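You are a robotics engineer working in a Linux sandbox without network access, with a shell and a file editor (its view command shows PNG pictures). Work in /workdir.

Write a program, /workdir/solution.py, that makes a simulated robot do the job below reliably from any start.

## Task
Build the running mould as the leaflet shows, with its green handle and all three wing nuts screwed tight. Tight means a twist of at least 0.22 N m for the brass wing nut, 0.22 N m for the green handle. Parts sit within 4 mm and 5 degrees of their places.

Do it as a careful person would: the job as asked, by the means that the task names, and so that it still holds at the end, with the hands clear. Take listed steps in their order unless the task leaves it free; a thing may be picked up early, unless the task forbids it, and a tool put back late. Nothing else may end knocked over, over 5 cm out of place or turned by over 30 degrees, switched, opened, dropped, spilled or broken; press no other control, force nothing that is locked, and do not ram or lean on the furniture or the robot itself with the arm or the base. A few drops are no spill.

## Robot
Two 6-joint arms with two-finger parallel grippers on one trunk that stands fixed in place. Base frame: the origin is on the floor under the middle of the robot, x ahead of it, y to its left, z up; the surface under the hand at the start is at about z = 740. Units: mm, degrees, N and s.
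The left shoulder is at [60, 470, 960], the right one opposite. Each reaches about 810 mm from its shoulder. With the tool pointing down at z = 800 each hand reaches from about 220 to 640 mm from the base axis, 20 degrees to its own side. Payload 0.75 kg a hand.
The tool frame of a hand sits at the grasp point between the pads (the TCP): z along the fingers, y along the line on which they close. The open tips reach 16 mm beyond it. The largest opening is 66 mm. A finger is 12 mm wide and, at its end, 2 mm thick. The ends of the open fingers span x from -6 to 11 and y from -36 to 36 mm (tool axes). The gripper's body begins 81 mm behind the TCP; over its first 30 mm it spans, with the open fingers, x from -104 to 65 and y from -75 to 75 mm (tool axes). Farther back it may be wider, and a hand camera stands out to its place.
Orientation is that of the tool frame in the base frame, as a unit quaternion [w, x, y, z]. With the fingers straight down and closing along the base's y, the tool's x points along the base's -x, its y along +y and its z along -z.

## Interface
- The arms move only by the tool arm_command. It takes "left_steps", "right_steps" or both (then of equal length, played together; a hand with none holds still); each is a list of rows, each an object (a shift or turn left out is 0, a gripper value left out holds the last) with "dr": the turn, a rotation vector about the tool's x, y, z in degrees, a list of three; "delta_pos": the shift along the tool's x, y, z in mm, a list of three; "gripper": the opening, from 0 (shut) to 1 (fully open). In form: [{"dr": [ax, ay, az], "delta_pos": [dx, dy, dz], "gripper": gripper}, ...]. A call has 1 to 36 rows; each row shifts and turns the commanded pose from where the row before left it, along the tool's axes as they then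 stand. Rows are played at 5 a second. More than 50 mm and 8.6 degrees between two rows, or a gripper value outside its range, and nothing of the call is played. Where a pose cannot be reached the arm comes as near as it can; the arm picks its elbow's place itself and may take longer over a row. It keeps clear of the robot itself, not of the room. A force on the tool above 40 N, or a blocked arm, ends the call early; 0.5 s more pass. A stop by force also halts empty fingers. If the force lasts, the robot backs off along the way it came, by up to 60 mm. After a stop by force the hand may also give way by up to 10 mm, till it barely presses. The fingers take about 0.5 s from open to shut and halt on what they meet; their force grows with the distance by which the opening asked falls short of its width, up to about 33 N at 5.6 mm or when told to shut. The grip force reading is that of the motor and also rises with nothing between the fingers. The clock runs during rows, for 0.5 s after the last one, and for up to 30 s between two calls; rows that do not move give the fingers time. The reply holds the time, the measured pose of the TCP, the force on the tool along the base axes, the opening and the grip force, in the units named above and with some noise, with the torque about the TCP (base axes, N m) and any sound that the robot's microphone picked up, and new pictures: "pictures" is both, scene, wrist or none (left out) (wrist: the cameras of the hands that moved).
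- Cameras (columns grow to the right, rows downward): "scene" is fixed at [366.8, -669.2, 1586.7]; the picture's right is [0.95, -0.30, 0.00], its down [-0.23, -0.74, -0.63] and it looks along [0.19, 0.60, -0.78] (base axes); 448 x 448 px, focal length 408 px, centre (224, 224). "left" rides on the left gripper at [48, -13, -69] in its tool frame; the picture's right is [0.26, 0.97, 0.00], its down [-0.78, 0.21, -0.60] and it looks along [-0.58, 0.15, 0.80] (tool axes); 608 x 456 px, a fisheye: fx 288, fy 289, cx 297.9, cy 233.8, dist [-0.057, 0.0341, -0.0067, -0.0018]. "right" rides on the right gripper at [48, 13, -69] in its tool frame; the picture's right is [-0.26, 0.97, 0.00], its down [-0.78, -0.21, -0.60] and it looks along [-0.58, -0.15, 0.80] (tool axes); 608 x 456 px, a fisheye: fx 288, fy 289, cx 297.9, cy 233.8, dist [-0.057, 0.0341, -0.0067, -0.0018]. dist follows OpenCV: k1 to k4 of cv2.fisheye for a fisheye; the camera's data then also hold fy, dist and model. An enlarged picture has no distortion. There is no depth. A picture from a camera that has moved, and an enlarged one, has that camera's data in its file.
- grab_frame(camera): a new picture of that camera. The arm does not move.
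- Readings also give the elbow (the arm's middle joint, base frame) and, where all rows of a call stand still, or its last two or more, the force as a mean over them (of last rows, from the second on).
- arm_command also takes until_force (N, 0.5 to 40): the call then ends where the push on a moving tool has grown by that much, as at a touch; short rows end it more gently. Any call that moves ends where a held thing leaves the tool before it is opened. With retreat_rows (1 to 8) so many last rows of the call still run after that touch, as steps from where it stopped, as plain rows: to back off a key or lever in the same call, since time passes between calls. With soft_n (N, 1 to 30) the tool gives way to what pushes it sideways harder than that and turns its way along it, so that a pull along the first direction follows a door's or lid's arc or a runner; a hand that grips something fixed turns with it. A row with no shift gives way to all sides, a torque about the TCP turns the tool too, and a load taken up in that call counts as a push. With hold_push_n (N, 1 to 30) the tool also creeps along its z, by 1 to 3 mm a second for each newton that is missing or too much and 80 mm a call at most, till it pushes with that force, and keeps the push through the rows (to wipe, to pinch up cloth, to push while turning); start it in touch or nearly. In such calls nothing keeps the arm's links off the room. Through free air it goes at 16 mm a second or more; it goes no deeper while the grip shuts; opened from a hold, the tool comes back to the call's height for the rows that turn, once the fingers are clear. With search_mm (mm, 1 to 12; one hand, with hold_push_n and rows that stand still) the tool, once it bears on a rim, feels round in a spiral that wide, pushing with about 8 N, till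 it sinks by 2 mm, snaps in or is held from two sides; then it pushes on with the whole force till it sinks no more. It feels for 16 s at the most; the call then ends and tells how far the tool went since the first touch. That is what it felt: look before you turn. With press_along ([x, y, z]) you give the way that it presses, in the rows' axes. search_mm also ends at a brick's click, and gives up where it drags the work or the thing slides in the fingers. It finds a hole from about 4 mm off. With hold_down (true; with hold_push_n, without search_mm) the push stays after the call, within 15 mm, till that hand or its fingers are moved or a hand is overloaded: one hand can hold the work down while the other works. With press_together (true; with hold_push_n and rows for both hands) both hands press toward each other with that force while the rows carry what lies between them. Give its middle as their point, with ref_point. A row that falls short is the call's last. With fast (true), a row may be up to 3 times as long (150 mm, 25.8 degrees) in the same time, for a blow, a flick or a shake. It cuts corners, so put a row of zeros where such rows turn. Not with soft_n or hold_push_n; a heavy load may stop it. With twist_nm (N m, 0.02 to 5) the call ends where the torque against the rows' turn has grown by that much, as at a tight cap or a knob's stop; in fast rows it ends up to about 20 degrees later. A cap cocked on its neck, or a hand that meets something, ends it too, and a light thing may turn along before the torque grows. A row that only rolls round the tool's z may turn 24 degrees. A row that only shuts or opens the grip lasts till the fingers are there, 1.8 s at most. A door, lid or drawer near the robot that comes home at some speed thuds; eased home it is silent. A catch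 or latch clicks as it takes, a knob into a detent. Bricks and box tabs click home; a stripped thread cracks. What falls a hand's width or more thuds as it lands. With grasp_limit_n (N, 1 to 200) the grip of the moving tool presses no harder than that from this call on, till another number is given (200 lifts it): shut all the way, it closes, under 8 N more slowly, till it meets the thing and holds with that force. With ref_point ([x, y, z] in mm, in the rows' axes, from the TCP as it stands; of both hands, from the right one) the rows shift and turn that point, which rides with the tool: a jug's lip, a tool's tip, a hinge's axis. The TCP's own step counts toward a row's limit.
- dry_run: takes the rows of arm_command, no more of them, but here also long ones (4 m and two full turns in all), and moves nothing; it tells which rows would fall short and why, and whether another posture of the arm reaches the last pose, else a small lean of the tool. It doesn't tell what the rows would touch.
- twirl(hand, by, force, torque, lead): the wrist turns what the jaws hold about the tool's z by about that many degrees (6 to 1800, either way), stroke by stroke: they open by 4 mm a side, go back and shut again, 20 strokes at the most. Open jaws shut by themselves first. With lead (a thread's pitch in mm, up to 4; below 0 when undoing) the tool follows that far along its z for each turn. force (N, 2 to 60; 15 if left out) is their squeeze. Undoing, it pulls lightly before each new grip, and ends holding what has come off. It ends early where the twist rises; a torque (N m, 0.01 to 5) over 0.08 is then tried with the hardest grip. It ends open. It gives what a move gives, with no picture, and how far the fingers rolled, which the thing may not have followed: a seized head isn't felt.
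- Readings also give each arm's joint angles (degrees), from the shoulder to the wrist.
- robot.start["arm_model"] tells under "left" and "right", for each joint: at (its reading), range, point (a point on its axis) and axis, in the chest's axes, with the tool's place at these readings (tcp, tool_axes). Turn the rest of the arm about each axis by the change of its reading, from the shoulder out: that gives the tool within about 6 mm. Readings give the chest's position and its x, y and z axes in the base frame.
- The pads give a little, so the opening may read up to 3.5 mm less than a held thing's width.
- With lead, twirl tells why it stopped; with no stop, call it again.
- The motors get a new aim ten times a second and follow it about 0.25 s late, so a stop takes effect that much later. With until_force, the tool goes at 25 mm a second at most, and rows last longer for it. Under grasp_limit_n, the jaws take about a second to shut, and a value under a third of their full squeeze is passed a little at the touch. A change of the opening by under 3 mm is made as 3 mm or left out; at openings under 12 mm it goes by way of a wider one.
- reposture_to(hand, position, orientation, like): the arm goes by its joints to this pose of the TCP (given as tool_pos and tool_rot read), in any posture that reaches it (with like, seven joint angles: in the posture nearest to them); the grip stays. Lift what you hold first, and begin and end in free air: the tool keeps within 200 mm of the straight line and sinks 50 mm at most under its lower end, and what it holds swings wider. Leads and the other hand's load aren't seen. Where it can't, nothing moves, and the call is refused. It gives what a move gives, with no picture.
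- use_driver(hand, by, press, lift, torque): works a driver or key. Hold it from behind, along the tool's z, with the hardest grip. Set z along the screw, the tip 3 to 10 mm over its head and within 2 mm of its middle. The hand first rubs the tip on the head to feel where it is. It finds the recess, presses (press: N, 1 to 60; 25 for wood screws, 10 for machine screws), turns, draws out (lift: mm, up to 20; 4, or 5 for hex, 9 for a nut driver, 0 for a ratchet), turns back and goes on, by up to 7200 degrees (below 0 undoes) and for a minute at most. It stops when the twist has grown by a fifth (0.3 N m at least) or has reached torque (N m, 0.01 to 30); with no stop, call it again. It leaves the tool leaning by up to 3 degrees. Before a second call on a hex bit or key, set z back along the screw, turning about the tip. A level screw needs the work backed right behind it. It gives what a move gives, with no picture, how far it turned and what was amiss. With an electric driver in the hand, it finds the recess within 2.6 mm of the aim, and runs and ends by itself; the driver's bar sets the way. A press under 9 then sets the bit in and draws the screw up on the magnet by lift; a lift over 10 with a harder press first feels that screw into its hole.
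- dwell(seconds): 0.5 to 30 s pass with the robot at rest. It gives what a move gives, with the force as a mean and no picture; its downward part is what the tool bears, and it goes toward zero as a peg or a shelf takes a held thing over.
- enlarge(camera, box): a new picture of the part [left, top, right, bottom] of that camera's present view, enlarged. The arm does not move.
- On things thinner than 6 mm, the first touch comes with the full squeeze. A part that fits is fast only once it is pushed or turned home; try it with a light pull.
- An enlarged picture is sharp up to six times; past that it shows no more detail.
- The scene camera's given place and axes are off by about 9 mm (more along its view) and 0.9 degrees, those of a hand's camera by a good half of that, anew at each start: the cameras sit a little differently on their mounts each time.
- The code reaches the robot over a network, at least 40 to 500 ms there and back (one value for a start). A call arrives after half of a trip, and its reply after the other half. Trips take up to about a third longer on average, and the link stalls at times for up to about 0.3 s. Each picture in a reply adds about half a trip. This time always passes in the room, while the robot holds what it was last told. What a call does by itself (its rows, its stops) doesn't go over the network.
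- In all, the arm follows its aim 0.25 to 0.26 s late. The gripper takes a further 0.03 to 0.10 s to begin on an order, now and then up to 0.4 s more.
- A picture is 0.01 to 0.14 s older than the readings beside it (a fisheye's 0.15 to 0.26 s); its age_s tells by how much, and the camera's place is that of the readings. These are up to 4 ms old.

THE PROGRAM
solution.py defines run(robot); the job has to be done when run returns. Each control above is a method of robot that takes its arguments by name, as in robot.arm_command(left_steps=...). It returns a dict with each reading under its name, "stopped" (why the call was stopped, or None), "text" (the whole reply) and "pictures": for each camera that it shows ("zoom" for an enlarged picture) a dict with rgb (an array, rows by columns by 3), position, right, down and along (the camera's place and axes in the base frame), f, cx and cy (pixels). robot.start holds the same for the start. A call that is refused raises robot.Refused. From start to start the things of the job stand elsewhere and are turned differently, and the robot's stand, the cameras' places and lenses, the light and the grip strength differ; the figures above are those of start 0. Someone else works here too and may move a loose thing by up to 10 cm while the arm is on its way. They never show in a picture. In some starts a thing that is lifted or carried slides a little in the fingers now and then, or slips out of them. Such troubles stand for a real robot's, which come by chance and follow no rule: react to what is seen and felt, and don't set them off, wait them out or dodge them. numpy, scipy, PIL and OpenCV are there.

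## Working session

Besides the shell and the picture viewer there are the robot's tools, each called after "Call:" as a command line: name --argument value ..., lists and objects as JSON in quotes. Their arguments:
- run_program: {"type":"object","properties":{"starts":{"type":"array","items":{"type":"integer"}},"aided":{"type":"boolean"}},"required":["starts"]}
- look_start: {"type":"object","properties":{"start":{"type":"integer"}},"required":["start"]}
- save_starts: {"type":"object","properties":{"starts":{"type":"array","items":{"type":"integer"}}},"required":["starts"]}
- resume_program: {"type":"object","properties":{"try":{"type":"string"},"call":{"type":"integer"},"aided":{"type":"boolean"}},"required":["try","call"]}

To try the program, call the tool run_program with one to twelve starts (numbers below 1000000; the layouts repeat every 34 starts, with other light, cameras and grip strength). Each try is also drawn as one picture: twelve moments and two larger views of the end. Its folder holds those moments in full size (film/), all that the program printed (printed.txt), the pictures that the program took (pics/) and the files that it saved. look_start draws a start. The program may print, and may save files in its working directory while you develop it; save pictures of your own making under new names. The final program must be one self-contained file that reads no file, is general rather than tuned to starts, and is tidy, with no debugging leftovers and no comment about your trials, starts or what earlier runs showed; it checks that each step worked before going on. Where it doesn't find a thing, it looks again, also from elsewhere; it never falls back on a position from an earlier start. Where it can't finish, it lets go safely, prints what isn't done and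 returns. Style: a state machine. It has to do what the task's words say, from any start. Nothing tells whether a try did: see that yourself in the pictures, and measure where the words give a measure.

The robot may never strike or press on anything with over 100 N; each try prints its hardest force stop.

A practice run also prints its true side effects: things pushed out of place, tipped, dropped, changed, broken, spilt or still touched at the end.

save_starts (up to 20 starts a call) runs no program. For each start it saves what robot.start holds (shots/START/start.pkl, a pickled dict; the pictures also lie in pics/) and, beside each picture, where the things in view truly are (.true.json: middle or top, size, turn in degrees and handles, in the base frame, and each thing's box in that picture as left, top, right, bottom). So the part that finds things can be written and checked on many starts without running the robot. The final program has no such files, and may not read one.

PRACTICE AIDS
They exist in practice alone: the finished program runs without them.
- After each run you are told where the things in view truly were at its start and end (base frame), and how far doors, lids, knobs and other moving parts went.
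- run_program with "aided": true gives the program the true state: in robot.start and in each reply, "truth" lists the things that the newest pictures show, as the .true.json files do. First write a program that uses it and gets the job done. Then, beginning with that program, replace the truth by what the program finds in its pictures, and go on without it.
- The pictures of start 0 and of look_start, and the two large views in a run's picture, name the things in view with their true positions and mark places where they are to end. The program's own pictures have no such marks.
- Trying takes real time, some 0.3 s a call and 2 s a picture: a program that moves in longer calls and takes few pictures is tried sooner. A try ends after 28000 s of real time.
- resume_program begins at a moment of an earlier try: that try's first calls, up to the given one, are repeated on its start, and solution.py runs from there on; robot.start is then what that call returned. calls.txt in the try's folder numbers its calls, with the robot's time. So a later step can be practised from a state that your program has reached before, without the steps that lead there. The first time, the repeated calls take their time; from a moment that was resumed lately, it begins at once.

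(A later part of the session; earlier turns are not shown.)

View /workdir/tmp/a.png

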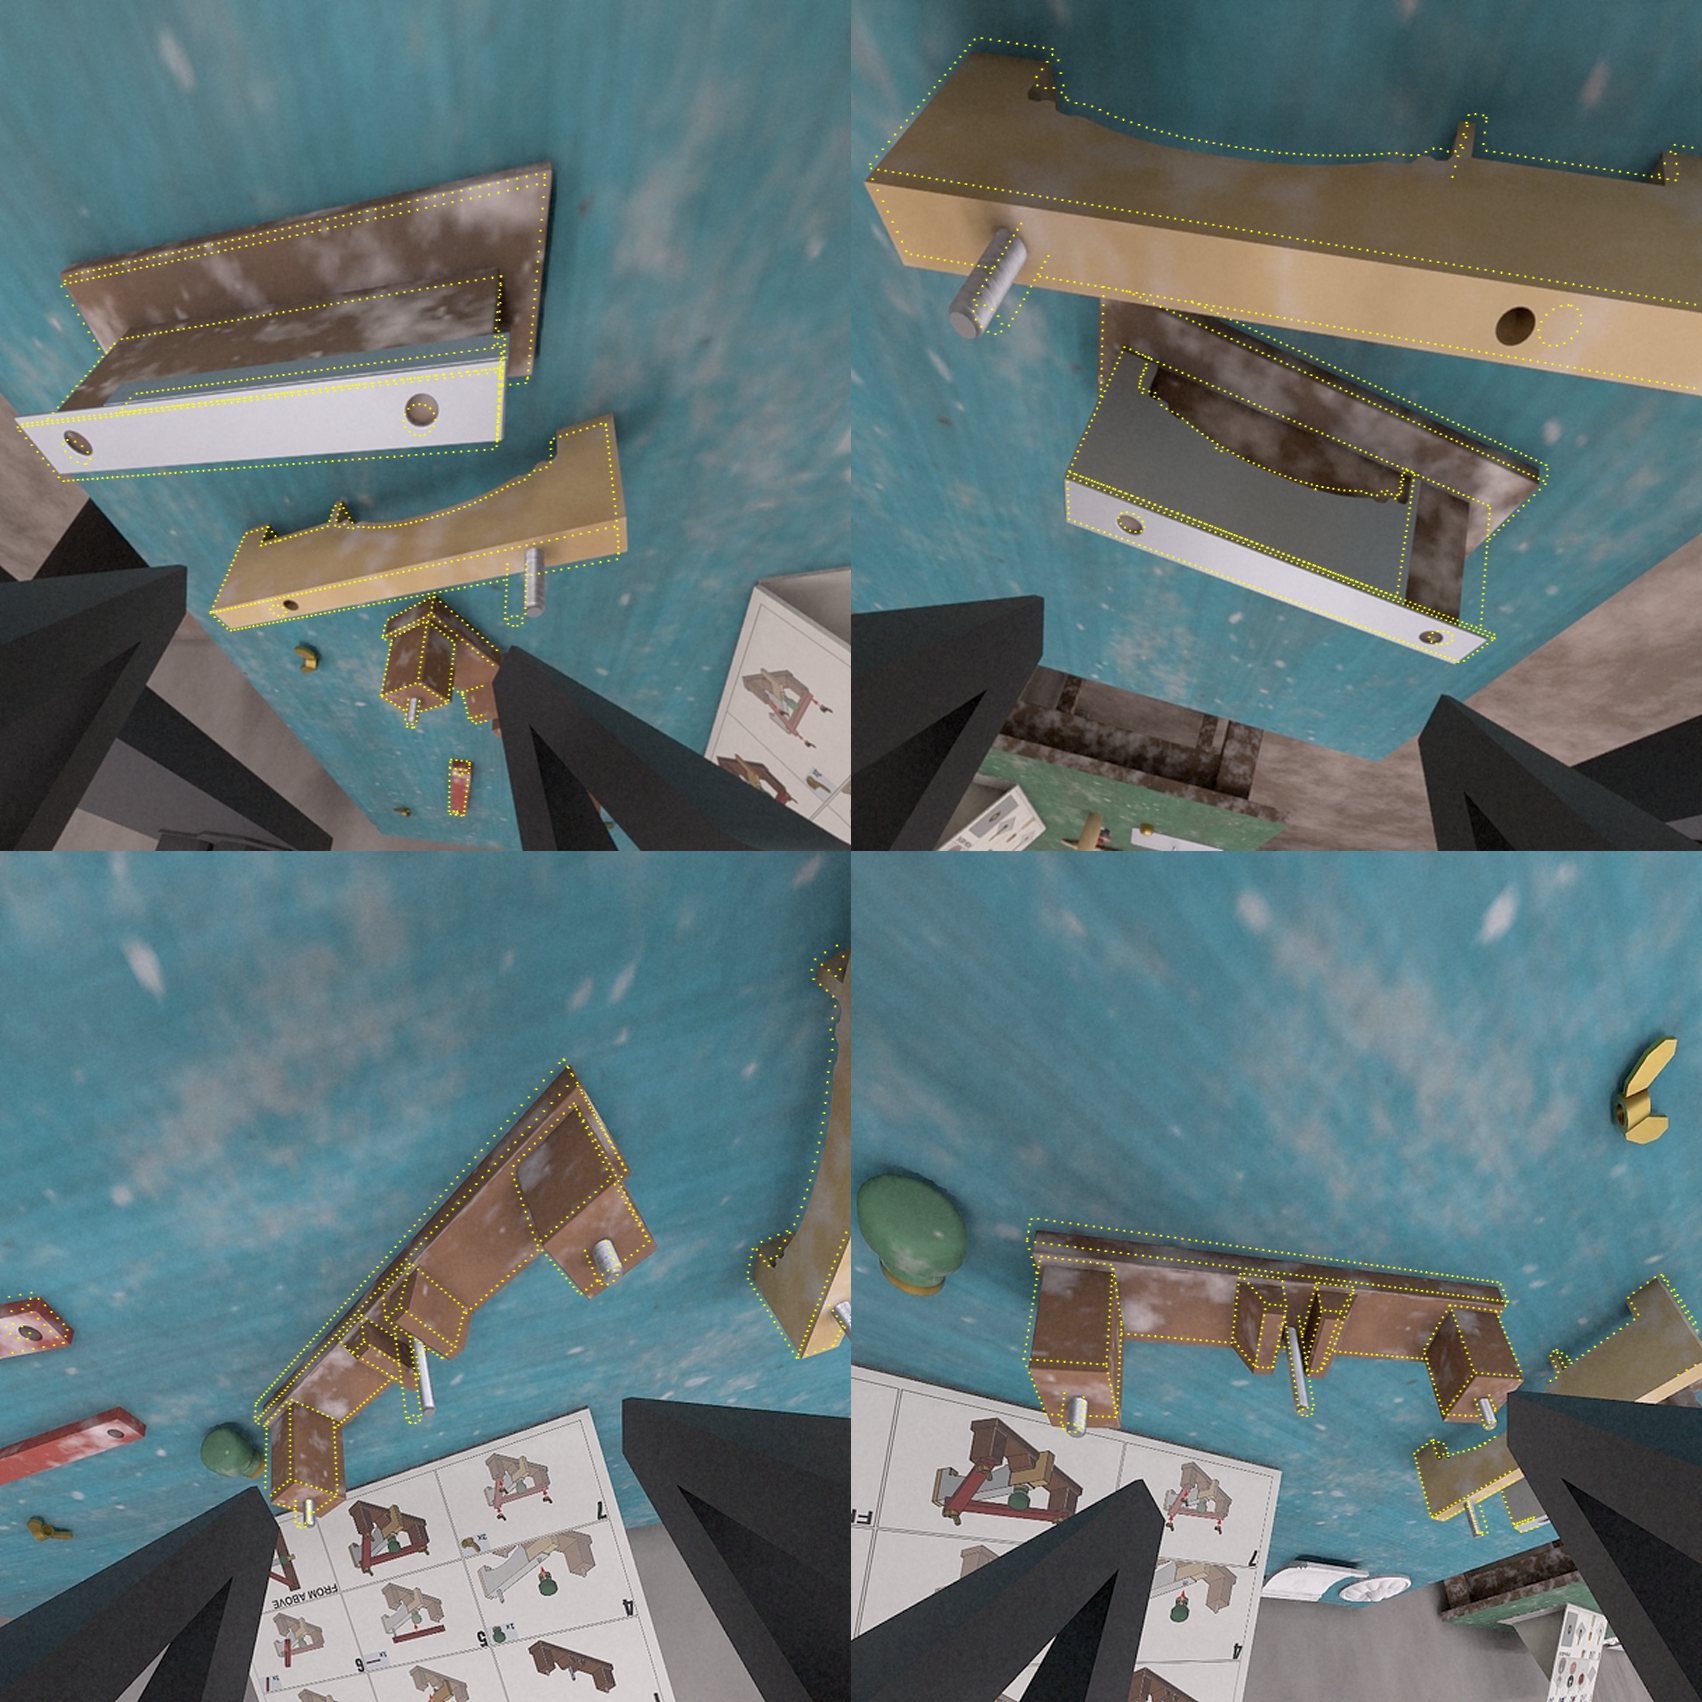

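```bash
cd /workdir; ls; ls src runs tmp
```

```text
armfit.py
ba_free.py
dims.py
dv.py
mont.py
pics
runs
shots
solution.py
src
start0
tmp
runs:
001_start0
004_start0
005_start11
005_start17
005_start20
005_start3
006_start0
006_start16
007_start0
008_start0

src:
dev0.py
e2.py
e3.py
e4.py
e5.py
e6.py
kin0.py
p1_geometry.py
p2_shapes.py
p3_vision.py
vis0.py

tmp:
a.png
b.png
ba_006_start0.pkl
ba_006_start16.pkl
cal.pkl
o1
o2
t.py
```

```bash
cd /workdir; cat src/p1_geometry.py src/p2_shapes.py
```

```text
"""Builds the running mould of the leaflet with two soft arms and their hand cameras.

The program calibrates both arms on the bench's texture, finds the parts by fitting their
shapes to the pictures, and then runs a state machine with one state for each step of the job.
Lengths are in mm and angles in degrees; poses are 4 x 4 matrices in the base frame.
"""
import itertools

import cv2
import numpy as np
from scipy.spatial import ConvexHull
from scipy.spatial.transform import Rotation

BENCH = 740.0
X, Y, Z = np.eye(3)


# ---------------------------------------------------------------- geometry

def rx(angle):
    c, s = np.cos(np.radians(angle)), np.sin(np.radians(angle))
    return np.array([[1, 0, 0], [0, c, -s], [0, s, c]])


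def ry(angle):
    c, s = np.cos(np.radians(angle)), np.sin(np.radians(angle))
    return np.array([[c, 0, s], [0, 1, 0], [-s, 0, c]])


def rz(angle):
    c, s = np.cos(np.radians(angle)), np.sin(np.radians(angle))
    return np.array([[c, -s, 0], [s, c, 0], [0, 0, 1]])


def rmat(vector):
    return cv2.Rodrigues(np.radians(np.asarray(vector, float)))[0]


def rvec(R):
    return np.degrees(Rotation.from_matrix(R[:3, :3]).as_rotvec())


def pose(R=None, p=None):
    T = np.eye(4)
    if R is not None:
        T[:3, :3] = R
    if p is not None:
        T[:3, 3] = p
    return T


def inv(T):
    return pose(T[:3, :3].T, -T[:3, :3].T @ T[:3, 3])


def apply(T, points):
    return np.asarray(points) @ T[:3, :3].T + T[:3, 3]


def shifted(T, by):
    return pose(T[:3, :3], T[:3, 3] + by)


def turned(T, R, about):
    return pose(R @ T[:3, :3], about + R @ (T[:3, 3] - about))


def blend(A, B, share):
    turn = rmat(share * rvec(B[:3, :3] @ A[:3, :3].T))
    return pose(turn @ A[:3, :3], A[:3, 3] + share * (B[:3, 3] - A[:3, 3]))


def norm(v):
    return np.linalg.norm(v, axis=-1)


def unit(v):
    v = np.asarray(v, float)
    return v / np.maximum(norm(v)[..., None], 1e-12)


def angle_between(a, b):
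    return float(np.degrees(np.arccos(np.clip(unit(a) @ unit(b), -1, 1))))


def azimuth(v):
    return float(np.degrees(np.arctan2(v[1], v[0])))


def gap(A, B):
    """Distance and angle between two poses."""
    return float(norm(A[:3, 3] - B[:3, 3])), float(norm(rvec(A[:3, :3] @ B[:3, :3].T)))


def swing(a, b):
    """The least rotation that turns direction a into b."""
    return rmat(unit(np.cross(a, b)) * angle_between(a, b))


def frame(z, y, p):
    """The pose at p with this z axis and its y axis nearest to y."""
    z = unit(z)
    x = unit(np.cross(y, z))
    return pose(np.array([x, np.cross(z, x), z]).T, p)


# ---------------------------------------------------------------- shapes

class Shape:
    """Convex solids, for hiding and for collisions, and the edges that a camera sees of them."""

    def __init__(self):
        self.hulls, self.edges, self.lathes = [], [], []

    def solid(self, corners):
        self.hulls.append(np.asarray(corners, float))
        return self

    def line(self, points, closed=False):
        points = np.asarray(points, float)
        self.edges += list(zip(points, np.roll(points, -1, 0)))[:None if closed else -1]
        return self

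    def prism(self, axis, span, outline, pieces=None, sharp=None):
        """An outline drawn out along an axis; a hollow outline needs its convex pieces."""
        ends = [np.insert(np.array(outline, float), axis, at, 1) for at in span]
        self.line(ends[0], True).line(ends[1], True)
        self.edges += [(ends[0][i], ends[1][i]) for i in sharp or range(len(outline))]
        for piece in pieces or [outline]:
            self.solid(np.vstack([np.insert(np.array(piece, float), axis, at, 1) for at in span]))
        return self

    def box(self, x, y, z):
        return self.prism(2, z, rectangle(x, y))

    def block(self, x, y, z):
        return self.solid(list(itertools.product(x, y, z)))

    def ring(self, x, y, z, radius):
        return self.line(circle(radius, 20, z) + [x, y, 0], True)

    def lathe(self, x, y, profile):
        """A turned body about a vertical axis, from its (radius, height) profile."""
        self.lathes.append((np.array([x, y, 0.0]), np.array(profile, float)))
        return self

    def stud(self, x, y, foot, top):
        self.lathe(x, y, [(STUD, foot), (STUD, top - 1)]).ring(x, y, top, STUD - 0.7)
        return self.solid(np.vstack([circle(STUD, 8, z) for z in (foot, top - 0.5)]) + [x, y, 0])

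    def done(self, spacing=6.0):
        planes, skin = [], []
        for corners in self.hulls:
            hull = ConvexHull(corners)
            planes.append(np.unique(hull.equations.round(5), axis=0))
            skin.append(corners[hull.vertices])
            for i, j in {tuple(sorted(e)) for t in hull.simplices for e in itertools.combinations(t, 2)}:
                count = int(norm(corners[i] - corners[j]) / spacing) + 2
                skin.append(np.linspace(corners[i], corners[j], count)[1:-1])
        self.planes = np.vstack(planes).astype(np.float32)
        self.first = np.cumsum([0] + [len(p) for p in planes[:-1]])
        skin = np.vstack(skin)
        self.skin = skin[np.unique((skin / (0.6 * spacing)).round(), axis=0, return_index=True)[1]]
        self.corners = np.vstack(self.hulls)
        self.centre = (self.corners.min(0) + self.corners.max(0)) / 2
        self.radius = norm(self.corners - self.centre).max()
        self.edges = np.array(self.edges).reshape(-1, 2, 3)
        return self

    def distance(self, points):
        """How far points lie outside at the least; below 0 inside."""
        heights = self.planes[:, :3] @ points.T.astype(np.float32) + self.planes[:, 3:]
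        return np.maximum.reduceat(heights, self.first).min(0)

    def hides(self, eye, points, grow=-0.2):
        """Which points the shape, grown by so much, hides from the eye."""
        outside = (self.planes[:, :3] @ eye + self.planes[:, 3] - grow).astype(np.float32)[:, None]
        rate = self.planes[:, :3] @ (points - eye).T.astype(np.float32)
        rate[np.abs(rate) < 1e-6] = 1e-6
        at = -outside / rate
        enter = np.maximum.reduceat(np.where(rate < 0, at, 0), self.first)
        leave = np.minimum.reduceat(np.where(rate > 0, at, 1), self.first)
        return (np.maximum(enter, 0) < np.minimum(leave, 1)).any(0)

    def contours(self, eye):
        """The edges, with the outlines that the turned bodies show to this eye."""
        found = [self.edges]
        for centre, profile in self.lathes:
            to_eye = eye - centre
            ends = np.stack([profile[:-1], profile[1:]], 1)
            radius, height = ends[..., 0], ends[..., 1]
            slope = np.diff(radius) / np.diff(height)
            cosine = (radius + slope * (to_eye[2] - height)) / max(np.hypot(*to_eye[:2]), 1e-6)
            for side in (-1, 1):
                turn = np.arctan2(to_eye[1], to_eye[0]) + side * np.arccos(np.clip(cosine, -1, 1))
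                rim = np.stack([radius * np.cos(turn), radius * np.sin(turn), height], -1) + centre
                found.append(np.where(np.abs(cosine[..., None]) < 1, rim, np.nan))
        return np.vstack(found)


def rectangle(a, b):
    return [(a[0], b[0]), (a[1], b[0]), (a[1], b[1]), (a[0], b[1])]


def circle(radius, count, z=0.0):
    turn = np.arange(count) * 2 * np.pi / count
    return np.stack([radius * np.cos(turn), radius * np.sin(turn), np.full(count, z)], 1)
```

```bash
cd /workdir; cat src/p3_vision.py dims.py
```

```text
# ---------------------------------------------------------------- pictures and fitting

class Body:
    """A shape at a pose."""

    def __init__(self, name, shape, T):
        self.name, self.shape, self.T = name, shape, T

    @property
    def centre(self):
        return apply(self.T, self.shape.centre)

    def at(self, T):
        return Body(self.name, self.shape, T)


class View:
    """A picture, the pose of its camera, and the parts of the robot that may be in its way."""

    def __init__(self, picture, T, blinds=()):
        self.rgb, self.T, self.blinds = picture['rgb'], T, list(blinds)
        self.focal = np.array([picture['f'], picture.get('fy', picture['f'])])
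        self.middle = np.array([picture['cx'], picture['cy']]) - 0.5
        self.lens = picture.get('dist')
        self.size = np.array(self.rgb.shape[1::-1])
        self.cache = {}

    @property
    def centre(self):
        return self.T[:3, 3]

    def _stretch(self, angle):
        k, a = self.lens, np.minimum(angle * angle, 1.8)
        return 1 + a * (k[0] + a * (k[1] + a * (k[2] + a * k[3])))

    def project(self, points):
        local = (points - self.T[:3, 3]) @ self.T[:3, :3]
        if self.lens is None:
            return local[..., :2] / np.maximum(local[..., 2:], 1e-3) * self.focal + self.middle
        off = np.maximum(norm(local[..., :2]), 1e-9)
        angle = np.arctan2(off, local[..., 2])
        return local[..., :2] * (angle * self._stretch(angle) / off)[..., None] * self.focal + self.middle

    def rays(self, pixels):
        flat = (pixels - self.middle) / self.focal
        if self.lens is None:
            local = unit(np.concatenate([flat, np.ones_like(flat[..., :1])], -1))
        else:
            angle = off = np.maximum(norm(flat), 1e-9)[..., None]
            for _ in range(5):
                angle = off / self._stretch(angle)
            local = np.concatenate([flat / off * np.sin(angle), np.cos(angle)], -1)
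        return local @ self.T[:3, :3].T

    def ground(self, pixels, z=BENCH):
        rays = self.rays(pixels)
        return self.centre + rays * (z - self.centre[2]) / np.minimum(rays[..., 2:], -1e-3)

    def shows(self, pixels, margin=3):
        inside = ((pixels >= margin) & (pixels < self.size - 1 - margin)).all(-1)
        if self.lens is not None:
            inside &= norm(pixels - self.middle) < IMAGE_CIRCLE - margin
        return inside

    def sees(self, points, bodies=()):
        """Which points lie in the picture with none of these bodies or the robot before them."""
        seen = self.shows(self.project(points))
        for body, grow in [(b, -0.2) for b in bodies] + [(b, 0.8) for b in self.blinds]:
            towards = body.centre - self.centre
            along = np.clip((points - self.centre) @ towards / norm(points - self.centre) ** 2, 0, 1)
            near = seen & (norm((points - self.centre) * along[:, None] - towards) < body.shape.radius + 2)
            if near.any():
                back = inv(body.T)
                seen[near] = ~body.shape.hides(apply(back, self.centre), apply(back, points[near]), grow)
        return seen

    def smooth(self):
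        if 'smooth' not in self.cache:
            self.cache['smooth'] = cv2.GaussianBlur(np.sqrt(self.rgb.astype(np.float32) + 8), (0, 0), 0.7)
        return self.cache['smooth']


IMAGE_CIRCLE = 292


def sample(image, pixels):
    """The image between its pixels; pixels has two leading axes."""
    return cv2.remap(image, pixels.astype(np.float32), None, cv2.INTER_LINEAR, borderMode=cv2.BORDER_REPLICATE)


def edge_points(view, body, bodies, spacing):
    """Points so many pixels apart on the body's visible edges: their edge, share along it and place."""
    edges = body.shape.contours(apply(inv(body.T), view.centre))
    whole = np.flatnonzero(np.isfinite(edges).all((1, 2)))
    ends = apply(body.T, edges[whole])
    lengths = norm(np.diff(unit(ends - view.centre), axis=1))[:, 0] * view.focal[0]
    run = np.concatenate([[0], np.cumsum(lengths)])
    at = np.arange(spacing / 2, run[-1], spacing)
    index = np.searchsorted(run, at) - 1
    share = (at - run[index]) / lengths[index]
    points = ends[index, 0] + share[:, None] * (ends[index, 1] - ends[index, 0])
    seen = view.sees(points, bodies)
    return whole[index[seen]], share[seen], edges[whole[index[seen]]]


class Edges:
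    """The steps of colour that a picture shows across a body's edges, up to reach pixels off."""

    def __init__(self, view, body, bodies, reach, spacing=5.0):
        self.view, self.body = view, body
        self.index, self.share, ends = edge_points(view, body, bodies, spacing)
        self.points = ends[:, 0] + self.share[:, None] * (ends[:, 1] - ends[:, 0])
        if not len(ends):
            return
        self.pixels = view.project(apply(body.T, self.points))
        along = unit(view.project(apply(body.T, self.points + 0.1 * unit(ends[:, 1] - ends[:, 0]))) - self.pixels)
        self.across = along[:, ::-1] * [1, -1]
        offsets = np.arange(-reach - 2, reach + 3)
        line = self.pixels[:, None] + self.across[:, None] * offsets[:, None]
        profile = sum(sample(view.smooth(), line + k * along[:, None]) for k in (-1.5, 0, 1.5)) / 3
        step = norm(profile[:, 2:] - profile[:, :-2])
        left, mid, right = step[:, :-2], step[:, 1:-1], step[:, 2:]
        peak = (mid >= left) & (mid > right) & view.shows(line[:, 2:-2])
        strength = np.where(peak, np.clip((mid - 0.22) / 0.6, 0, 1), 0)
        place = offsets[2:-2] + 0.5 * (right - left) / np.maximum(2 * mid - left - right, 1e-6)
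        best = np.argsort(-np.where(peak, mid, 0), 1)[:, :4]
        self.strength = np.take_along_axis(strength, best, 1)
        self.offset = np.take_along_axis(np.where(peak, place, 0), best, 1)

    def misses(self, width):
        """For each point: how far it lies from its likeliest step, and that step's weight."""
        moved = ((self.view.project(apply(self.body.T, self.points)) - self.pixels) * self.across).sum(1)
        miss = moved[:, None] - self.offset
        weight = self.strength / (1 + (miss / width) ** 2) ** 2
        best = weight.argmax(1)[:, None]
        return np.take_along_axis(miss, best, 1)[:, 0], np.take_along_axis(weight, best, 1)[:, 0]

    def slopes(self):
        """The points in the room, and how their misses grow as they move along its axes."""
        points = apply(self.body.T, self.points)
        pixels = self.view.project(points + 0.01 * np.vstack([np.zeros(3), np.eye(3)])[:, None])
        return points, ((pixels[1:] - pixels[0]) * self.across).sum(-1).T / 0.01


def nudge(thing, step):
    thing.T = shifted(turned(thing.T, rmat(step[3:]), thing.centre), step[:3])


def fit(views, loose, fixed=(), reaches=(8, 4, 2), spacing=5.0):
    """Moves bodies and views till the bodies' edges lie on those in the pictures.

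    loose maps each thing that may move to its slack: three shifts and three turns.
    Returns for each body the share of its edge points that found an edge, and their number.
    """
    things = list(loose)
    start = [(t.centre.copy(), t.T[:3, :3].copy()) for t in things]
    slot = {t: slice(6 * i, 6 * i + 6) for i, t in enumerate(things)}
    prior = np.concatenate([np.asarray(loose[t], float) ** -2 for t in things])
    shown = [t for t in things if isinstance(t, Body)]
    for reach in reaches:
        found = [Edges(v, b, shown + list(fixed), reach, spacing) for v in views for b in shown]
        found = [e for e in found if len(e.points)]
        for width in (0.7 * reach, 0.45 * reach, 0.35 * reach):
            drift = np.concatenate([np.r_[t.centre - c, rvec(t.T[:3, :3] @ R.T)] for t, (c, R) in zip(things, start)])
            H, g = np.diag(prior), prior * drift
            for edges in found:
                miss, weight = edges.misses(width)
                points, slopes = edges.slopes()
                J = np.zeros((len(miss), len(prior)))
                for thing, sign in ((edges.body, 1), (edges.view, -1)):
                    if thing in slot:
                        J[:, slot[thing]] = sign * np.hstack([slopes, np.radians(np.cross(points - thing.centre, slopes))])
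                weight = weight / (0.7 + 0.3 * reach) ** 2
                H, g = H + J.T @ (J * weight[:, None]), g + J.T @ (weight * miss)
            step = -np.linalg.solve(H, g)
            for thing in things:
                nudge(thing, step[slot[thing]])
    result = {}
    for body in shown:
        weights = np.concatenate([e.misses(1.5)[1] for e in found if e.body is body] + [[]])
        result[body] = float(weights.sum() / max(len(weights), 1)), len(weights)
    return result


import sys,pickle,glob
sys.path.insert(0,'/workdir')
import dv, armfit
for f in ('p1_geometry','p2_shapes','p3_vision'): exec(open(f'/workdir/src/{f}.py').read())
STUD=4.0
P0=dict(sl=130,sw=25,sh=17,px=110,pa=16,pb=18,lo=70,hi=82,ci=9.5,cb=32,ct=20,ch=38,cw=22,s0=88,s1=91,s2=103,sr=4,
 t=9,y0=-46,y1=175,top=70,n=26,nh=18,a0=31,a1=151,sy=135,s3=103,hr=4.75,
 bl=103,bw=12,bh=12,bx=87,br=5.2,
 rl=97.5,rw=30,rh=10,wl=85,ww=8,wh=82,
 fw=11.5,f0=-18,f1=159,ft=72,fr=5,fs=135,th=2,p0=28,pz=2,q0=33,q1=149,lz=58,l0=28,l1=159)
ARCH=[(0,17.5),(1,20.3),(4,21.5),(7,20.3),(9,21.8),(11,25.2),(15,26.4),(18,26.2),(27,30.1),(37,33),(47,34.7),(60,35.3)]
for i,(a,b) in enumerate(ARCH): P0[f'az{i}']=b; P0[f'tz{i}']=b-2
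def arch(p,k,a0,a1):
    half=[(a*(a1-a0)/120,p[f'{k}{i}']) for i,(a,b) in enumerate(ARCH)]
    return [(a0+a,b) for a,b in half]+[(a1-a,b) for a,b in half[-2::-1]]
def shapes(p,fin=True):
    global STUD; STUD=p['sr']; S={}
    s=Shape().box((-p['sl'],p['sl']),(-p['sw'],p['sw']),(0,p['sh']))
    for g,top,st in ((-1,p['lo'],p['s1']),(1,p['hi'],p['s2'])):
        s.box((g*p['px']-p['pa'],g*p['px']+p['pa']),(-p['pb'],p['pb']),(p['sh'],top)).stud(g*p['px'],0,top,st)
        s.prism(1,(-p['cw'],p['cw']),[(g*p['ci'],p['sh']),(g*p['cb'],p['sh']),(g*p['ct'],p['ch']),(g*p['ci'],p['ch'])])
    S['slipper']=s.stud(0,0,p['sh'],p['s0'])
    A=arch(p,'az',p['a0'],p['a1']); T=p['top']
    out=[(p['a1'],0),(p['y1'],0),(p['y1'],T),(p['y0'],T),(p['y0'],0),(-p['n'],0),(-p['n'],p['nh']),(p['n'],p['nh']),(p['n'],0),(p['a0'],0)]+A
    pcs=[rectangle((p['y0'],-p['n']),(0,T)),rectangle((p['y0'],p['a0']),(p['nh'],T)),rectangle((p['n'],p['a0']),(0,T)),rectangle((p['a1'],p['y1']),(0,T)),rectangle((p['y0'],p['y1']),(A[11][1],T)),[A[2],A[5],A[9],(A[9][0],T),(p['n'],T)],[A[-3],A[-6],A[-10],(A[-10][0],T),(p['y1'],T)]]
    S['stock']=Shape().prism(0,(-p['t'],p['t']),out,pcs,range(10)).ring(0,0,T,p['hr']).stud(0,p['sy'],T,p['s3'])
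    S['brace']=Shape().box((-p['bl'],p['bl']),(-p['bw'],p['bw']),(0,p['bh'])).ring(-p['bx'],0,p['bh'],p['br']).ring(p['bx'],0,p['bh'],p['br'])
    S['rest']=Shape().box((-p['rw'],p['rw']),(-p['rl'],p['rl']),(0,p['rh'])).box((-p['ww'],p['ww']),(-p['wl'],p['wl']),(p['rh'],p['wh']))
    A=arch(p,'tz',p['q0'],p['q1']); T=p['ft']; w=p['fw']; th=p['th']
    out=[(p['q1'],p['pz']),(p['f1'],p['pz']),(p['f1'],T-th),(p['p0'],T-th),(p['p0'],p['pz']),(p['q0'],p['pz'])]+A
    pcs=[rectangle((p['p0'],p['q0']),(p['pz'],T)),rectangle((p['q1'],p['f1']),(p['pz'],T)),rectangle((p['p0'],p['f1']),(A[11][1],T)),[A[2],A[5],A[9],(A[9][0],T),(p['p0'],T)],[A[-3],A[-6],A[-10],(A[-10][0],T),(p['f1'],T)]]
    s=Shape().prism(0,(w-th,w),out,pcs,range(6)).box((-w,w),(p['f0'],p['f1']),(T-th,T)).box((-w,th-w),(p['l0'],p['l1']),(p['lz'],T-th))
    for y in (0,p['fs']): s.ring(0,y,T,p['fr']).ring(0,y,T-th,p['fr'])
    S['template']=s
    for s in S.values():
        if fin: s.done()
        else: s.edges=np.array(s.edges).reshape(-1,2,3)
    return S
def fingers(T,w):
    s=Shape()
    for g in (-1,1):
        s.solid([(x,g*(w/2+y),z) for z,xs,ys in ((16,(-2.3,8.3),(0,2)),(-35,(-21,20),(4.3,22)),(-55,(-29,30),(6,26.5)),(-74,(-21,21),(6,26.5))) for x in xs for y in ys])
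    return Body('hand',s.done(),T)
def draw(v,bodies,col=(255,255,0),k=2):
    im=cv2.resize(dv.bright(v.rgb),None,fx=k,fy=k,interpolation=cv2.INTER_CUBIC)
    for b in bodies:
        i,sh,e=edge_points(v,b,bodies,5/k)
        for u in (v.project(apply(b.T,e[:,0]+sh[:,None]*(e[:,1]-e[:,0])))+0.5)*k-0.5: cv2.circle(im,tuple((u*8).round().astype(int)),4,col,-1,cv2.LINE_AA,3)
    return im
def calib(run):
    D=[d for d in armfit.data(run) if not d['small'] and d['c']>300]
    def base(a,d,F):
        c=np.array([60,-470.*dv.SIDE[d['h']],960]); return pose(None,c+a[-3:])@pose(rmat([a[-5],a[-4],0]))@pose(None,-c)@F
    x,E=armfit.fit(D,lambda a,d:a[:6],11,False,base); return x,dict(armfit.MOUNT)
def truecam(cal,h,p):
    x,M=cal; a=x[4:].reshape(2,-1)[int(h=='right')]; c=np.array([60,-470.*dv.SIDE[h],960])
    q=min(dv.ik(h,dv.campose(p)@inv(M[h])),key=lambda q:abs(q[3]))
    F=pose(None,c+a[-3:])@pose(rmat([a[-5],a[-4],0]))@pose(None,-c)@dv.fk(h,q+a[6:12])
    return F@pose(rmat(a[3:6]),a[:3])@M[h],F
def views(run,cal,every=1):
    V=[];h=None
    for d in dv.load(run)[1:]:
        if d['_name'] in('grab_frame','enlarge') and d['_kw']['camera']!='scene':
            h=d['_kw']['camera']; p=list(d['pictures'].values())[0]; T,F=truecam(cal,h,p); V.append(View(p,T,[fingers(F@pose(rz(0)),66)]))
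    return V[::every]
if __name__=='__main__':
    cal={r:calib(r) for r in('006_start0','006_start16')}; pickle.dump(cal,open('tmp/cal.pkl','wb'))
```

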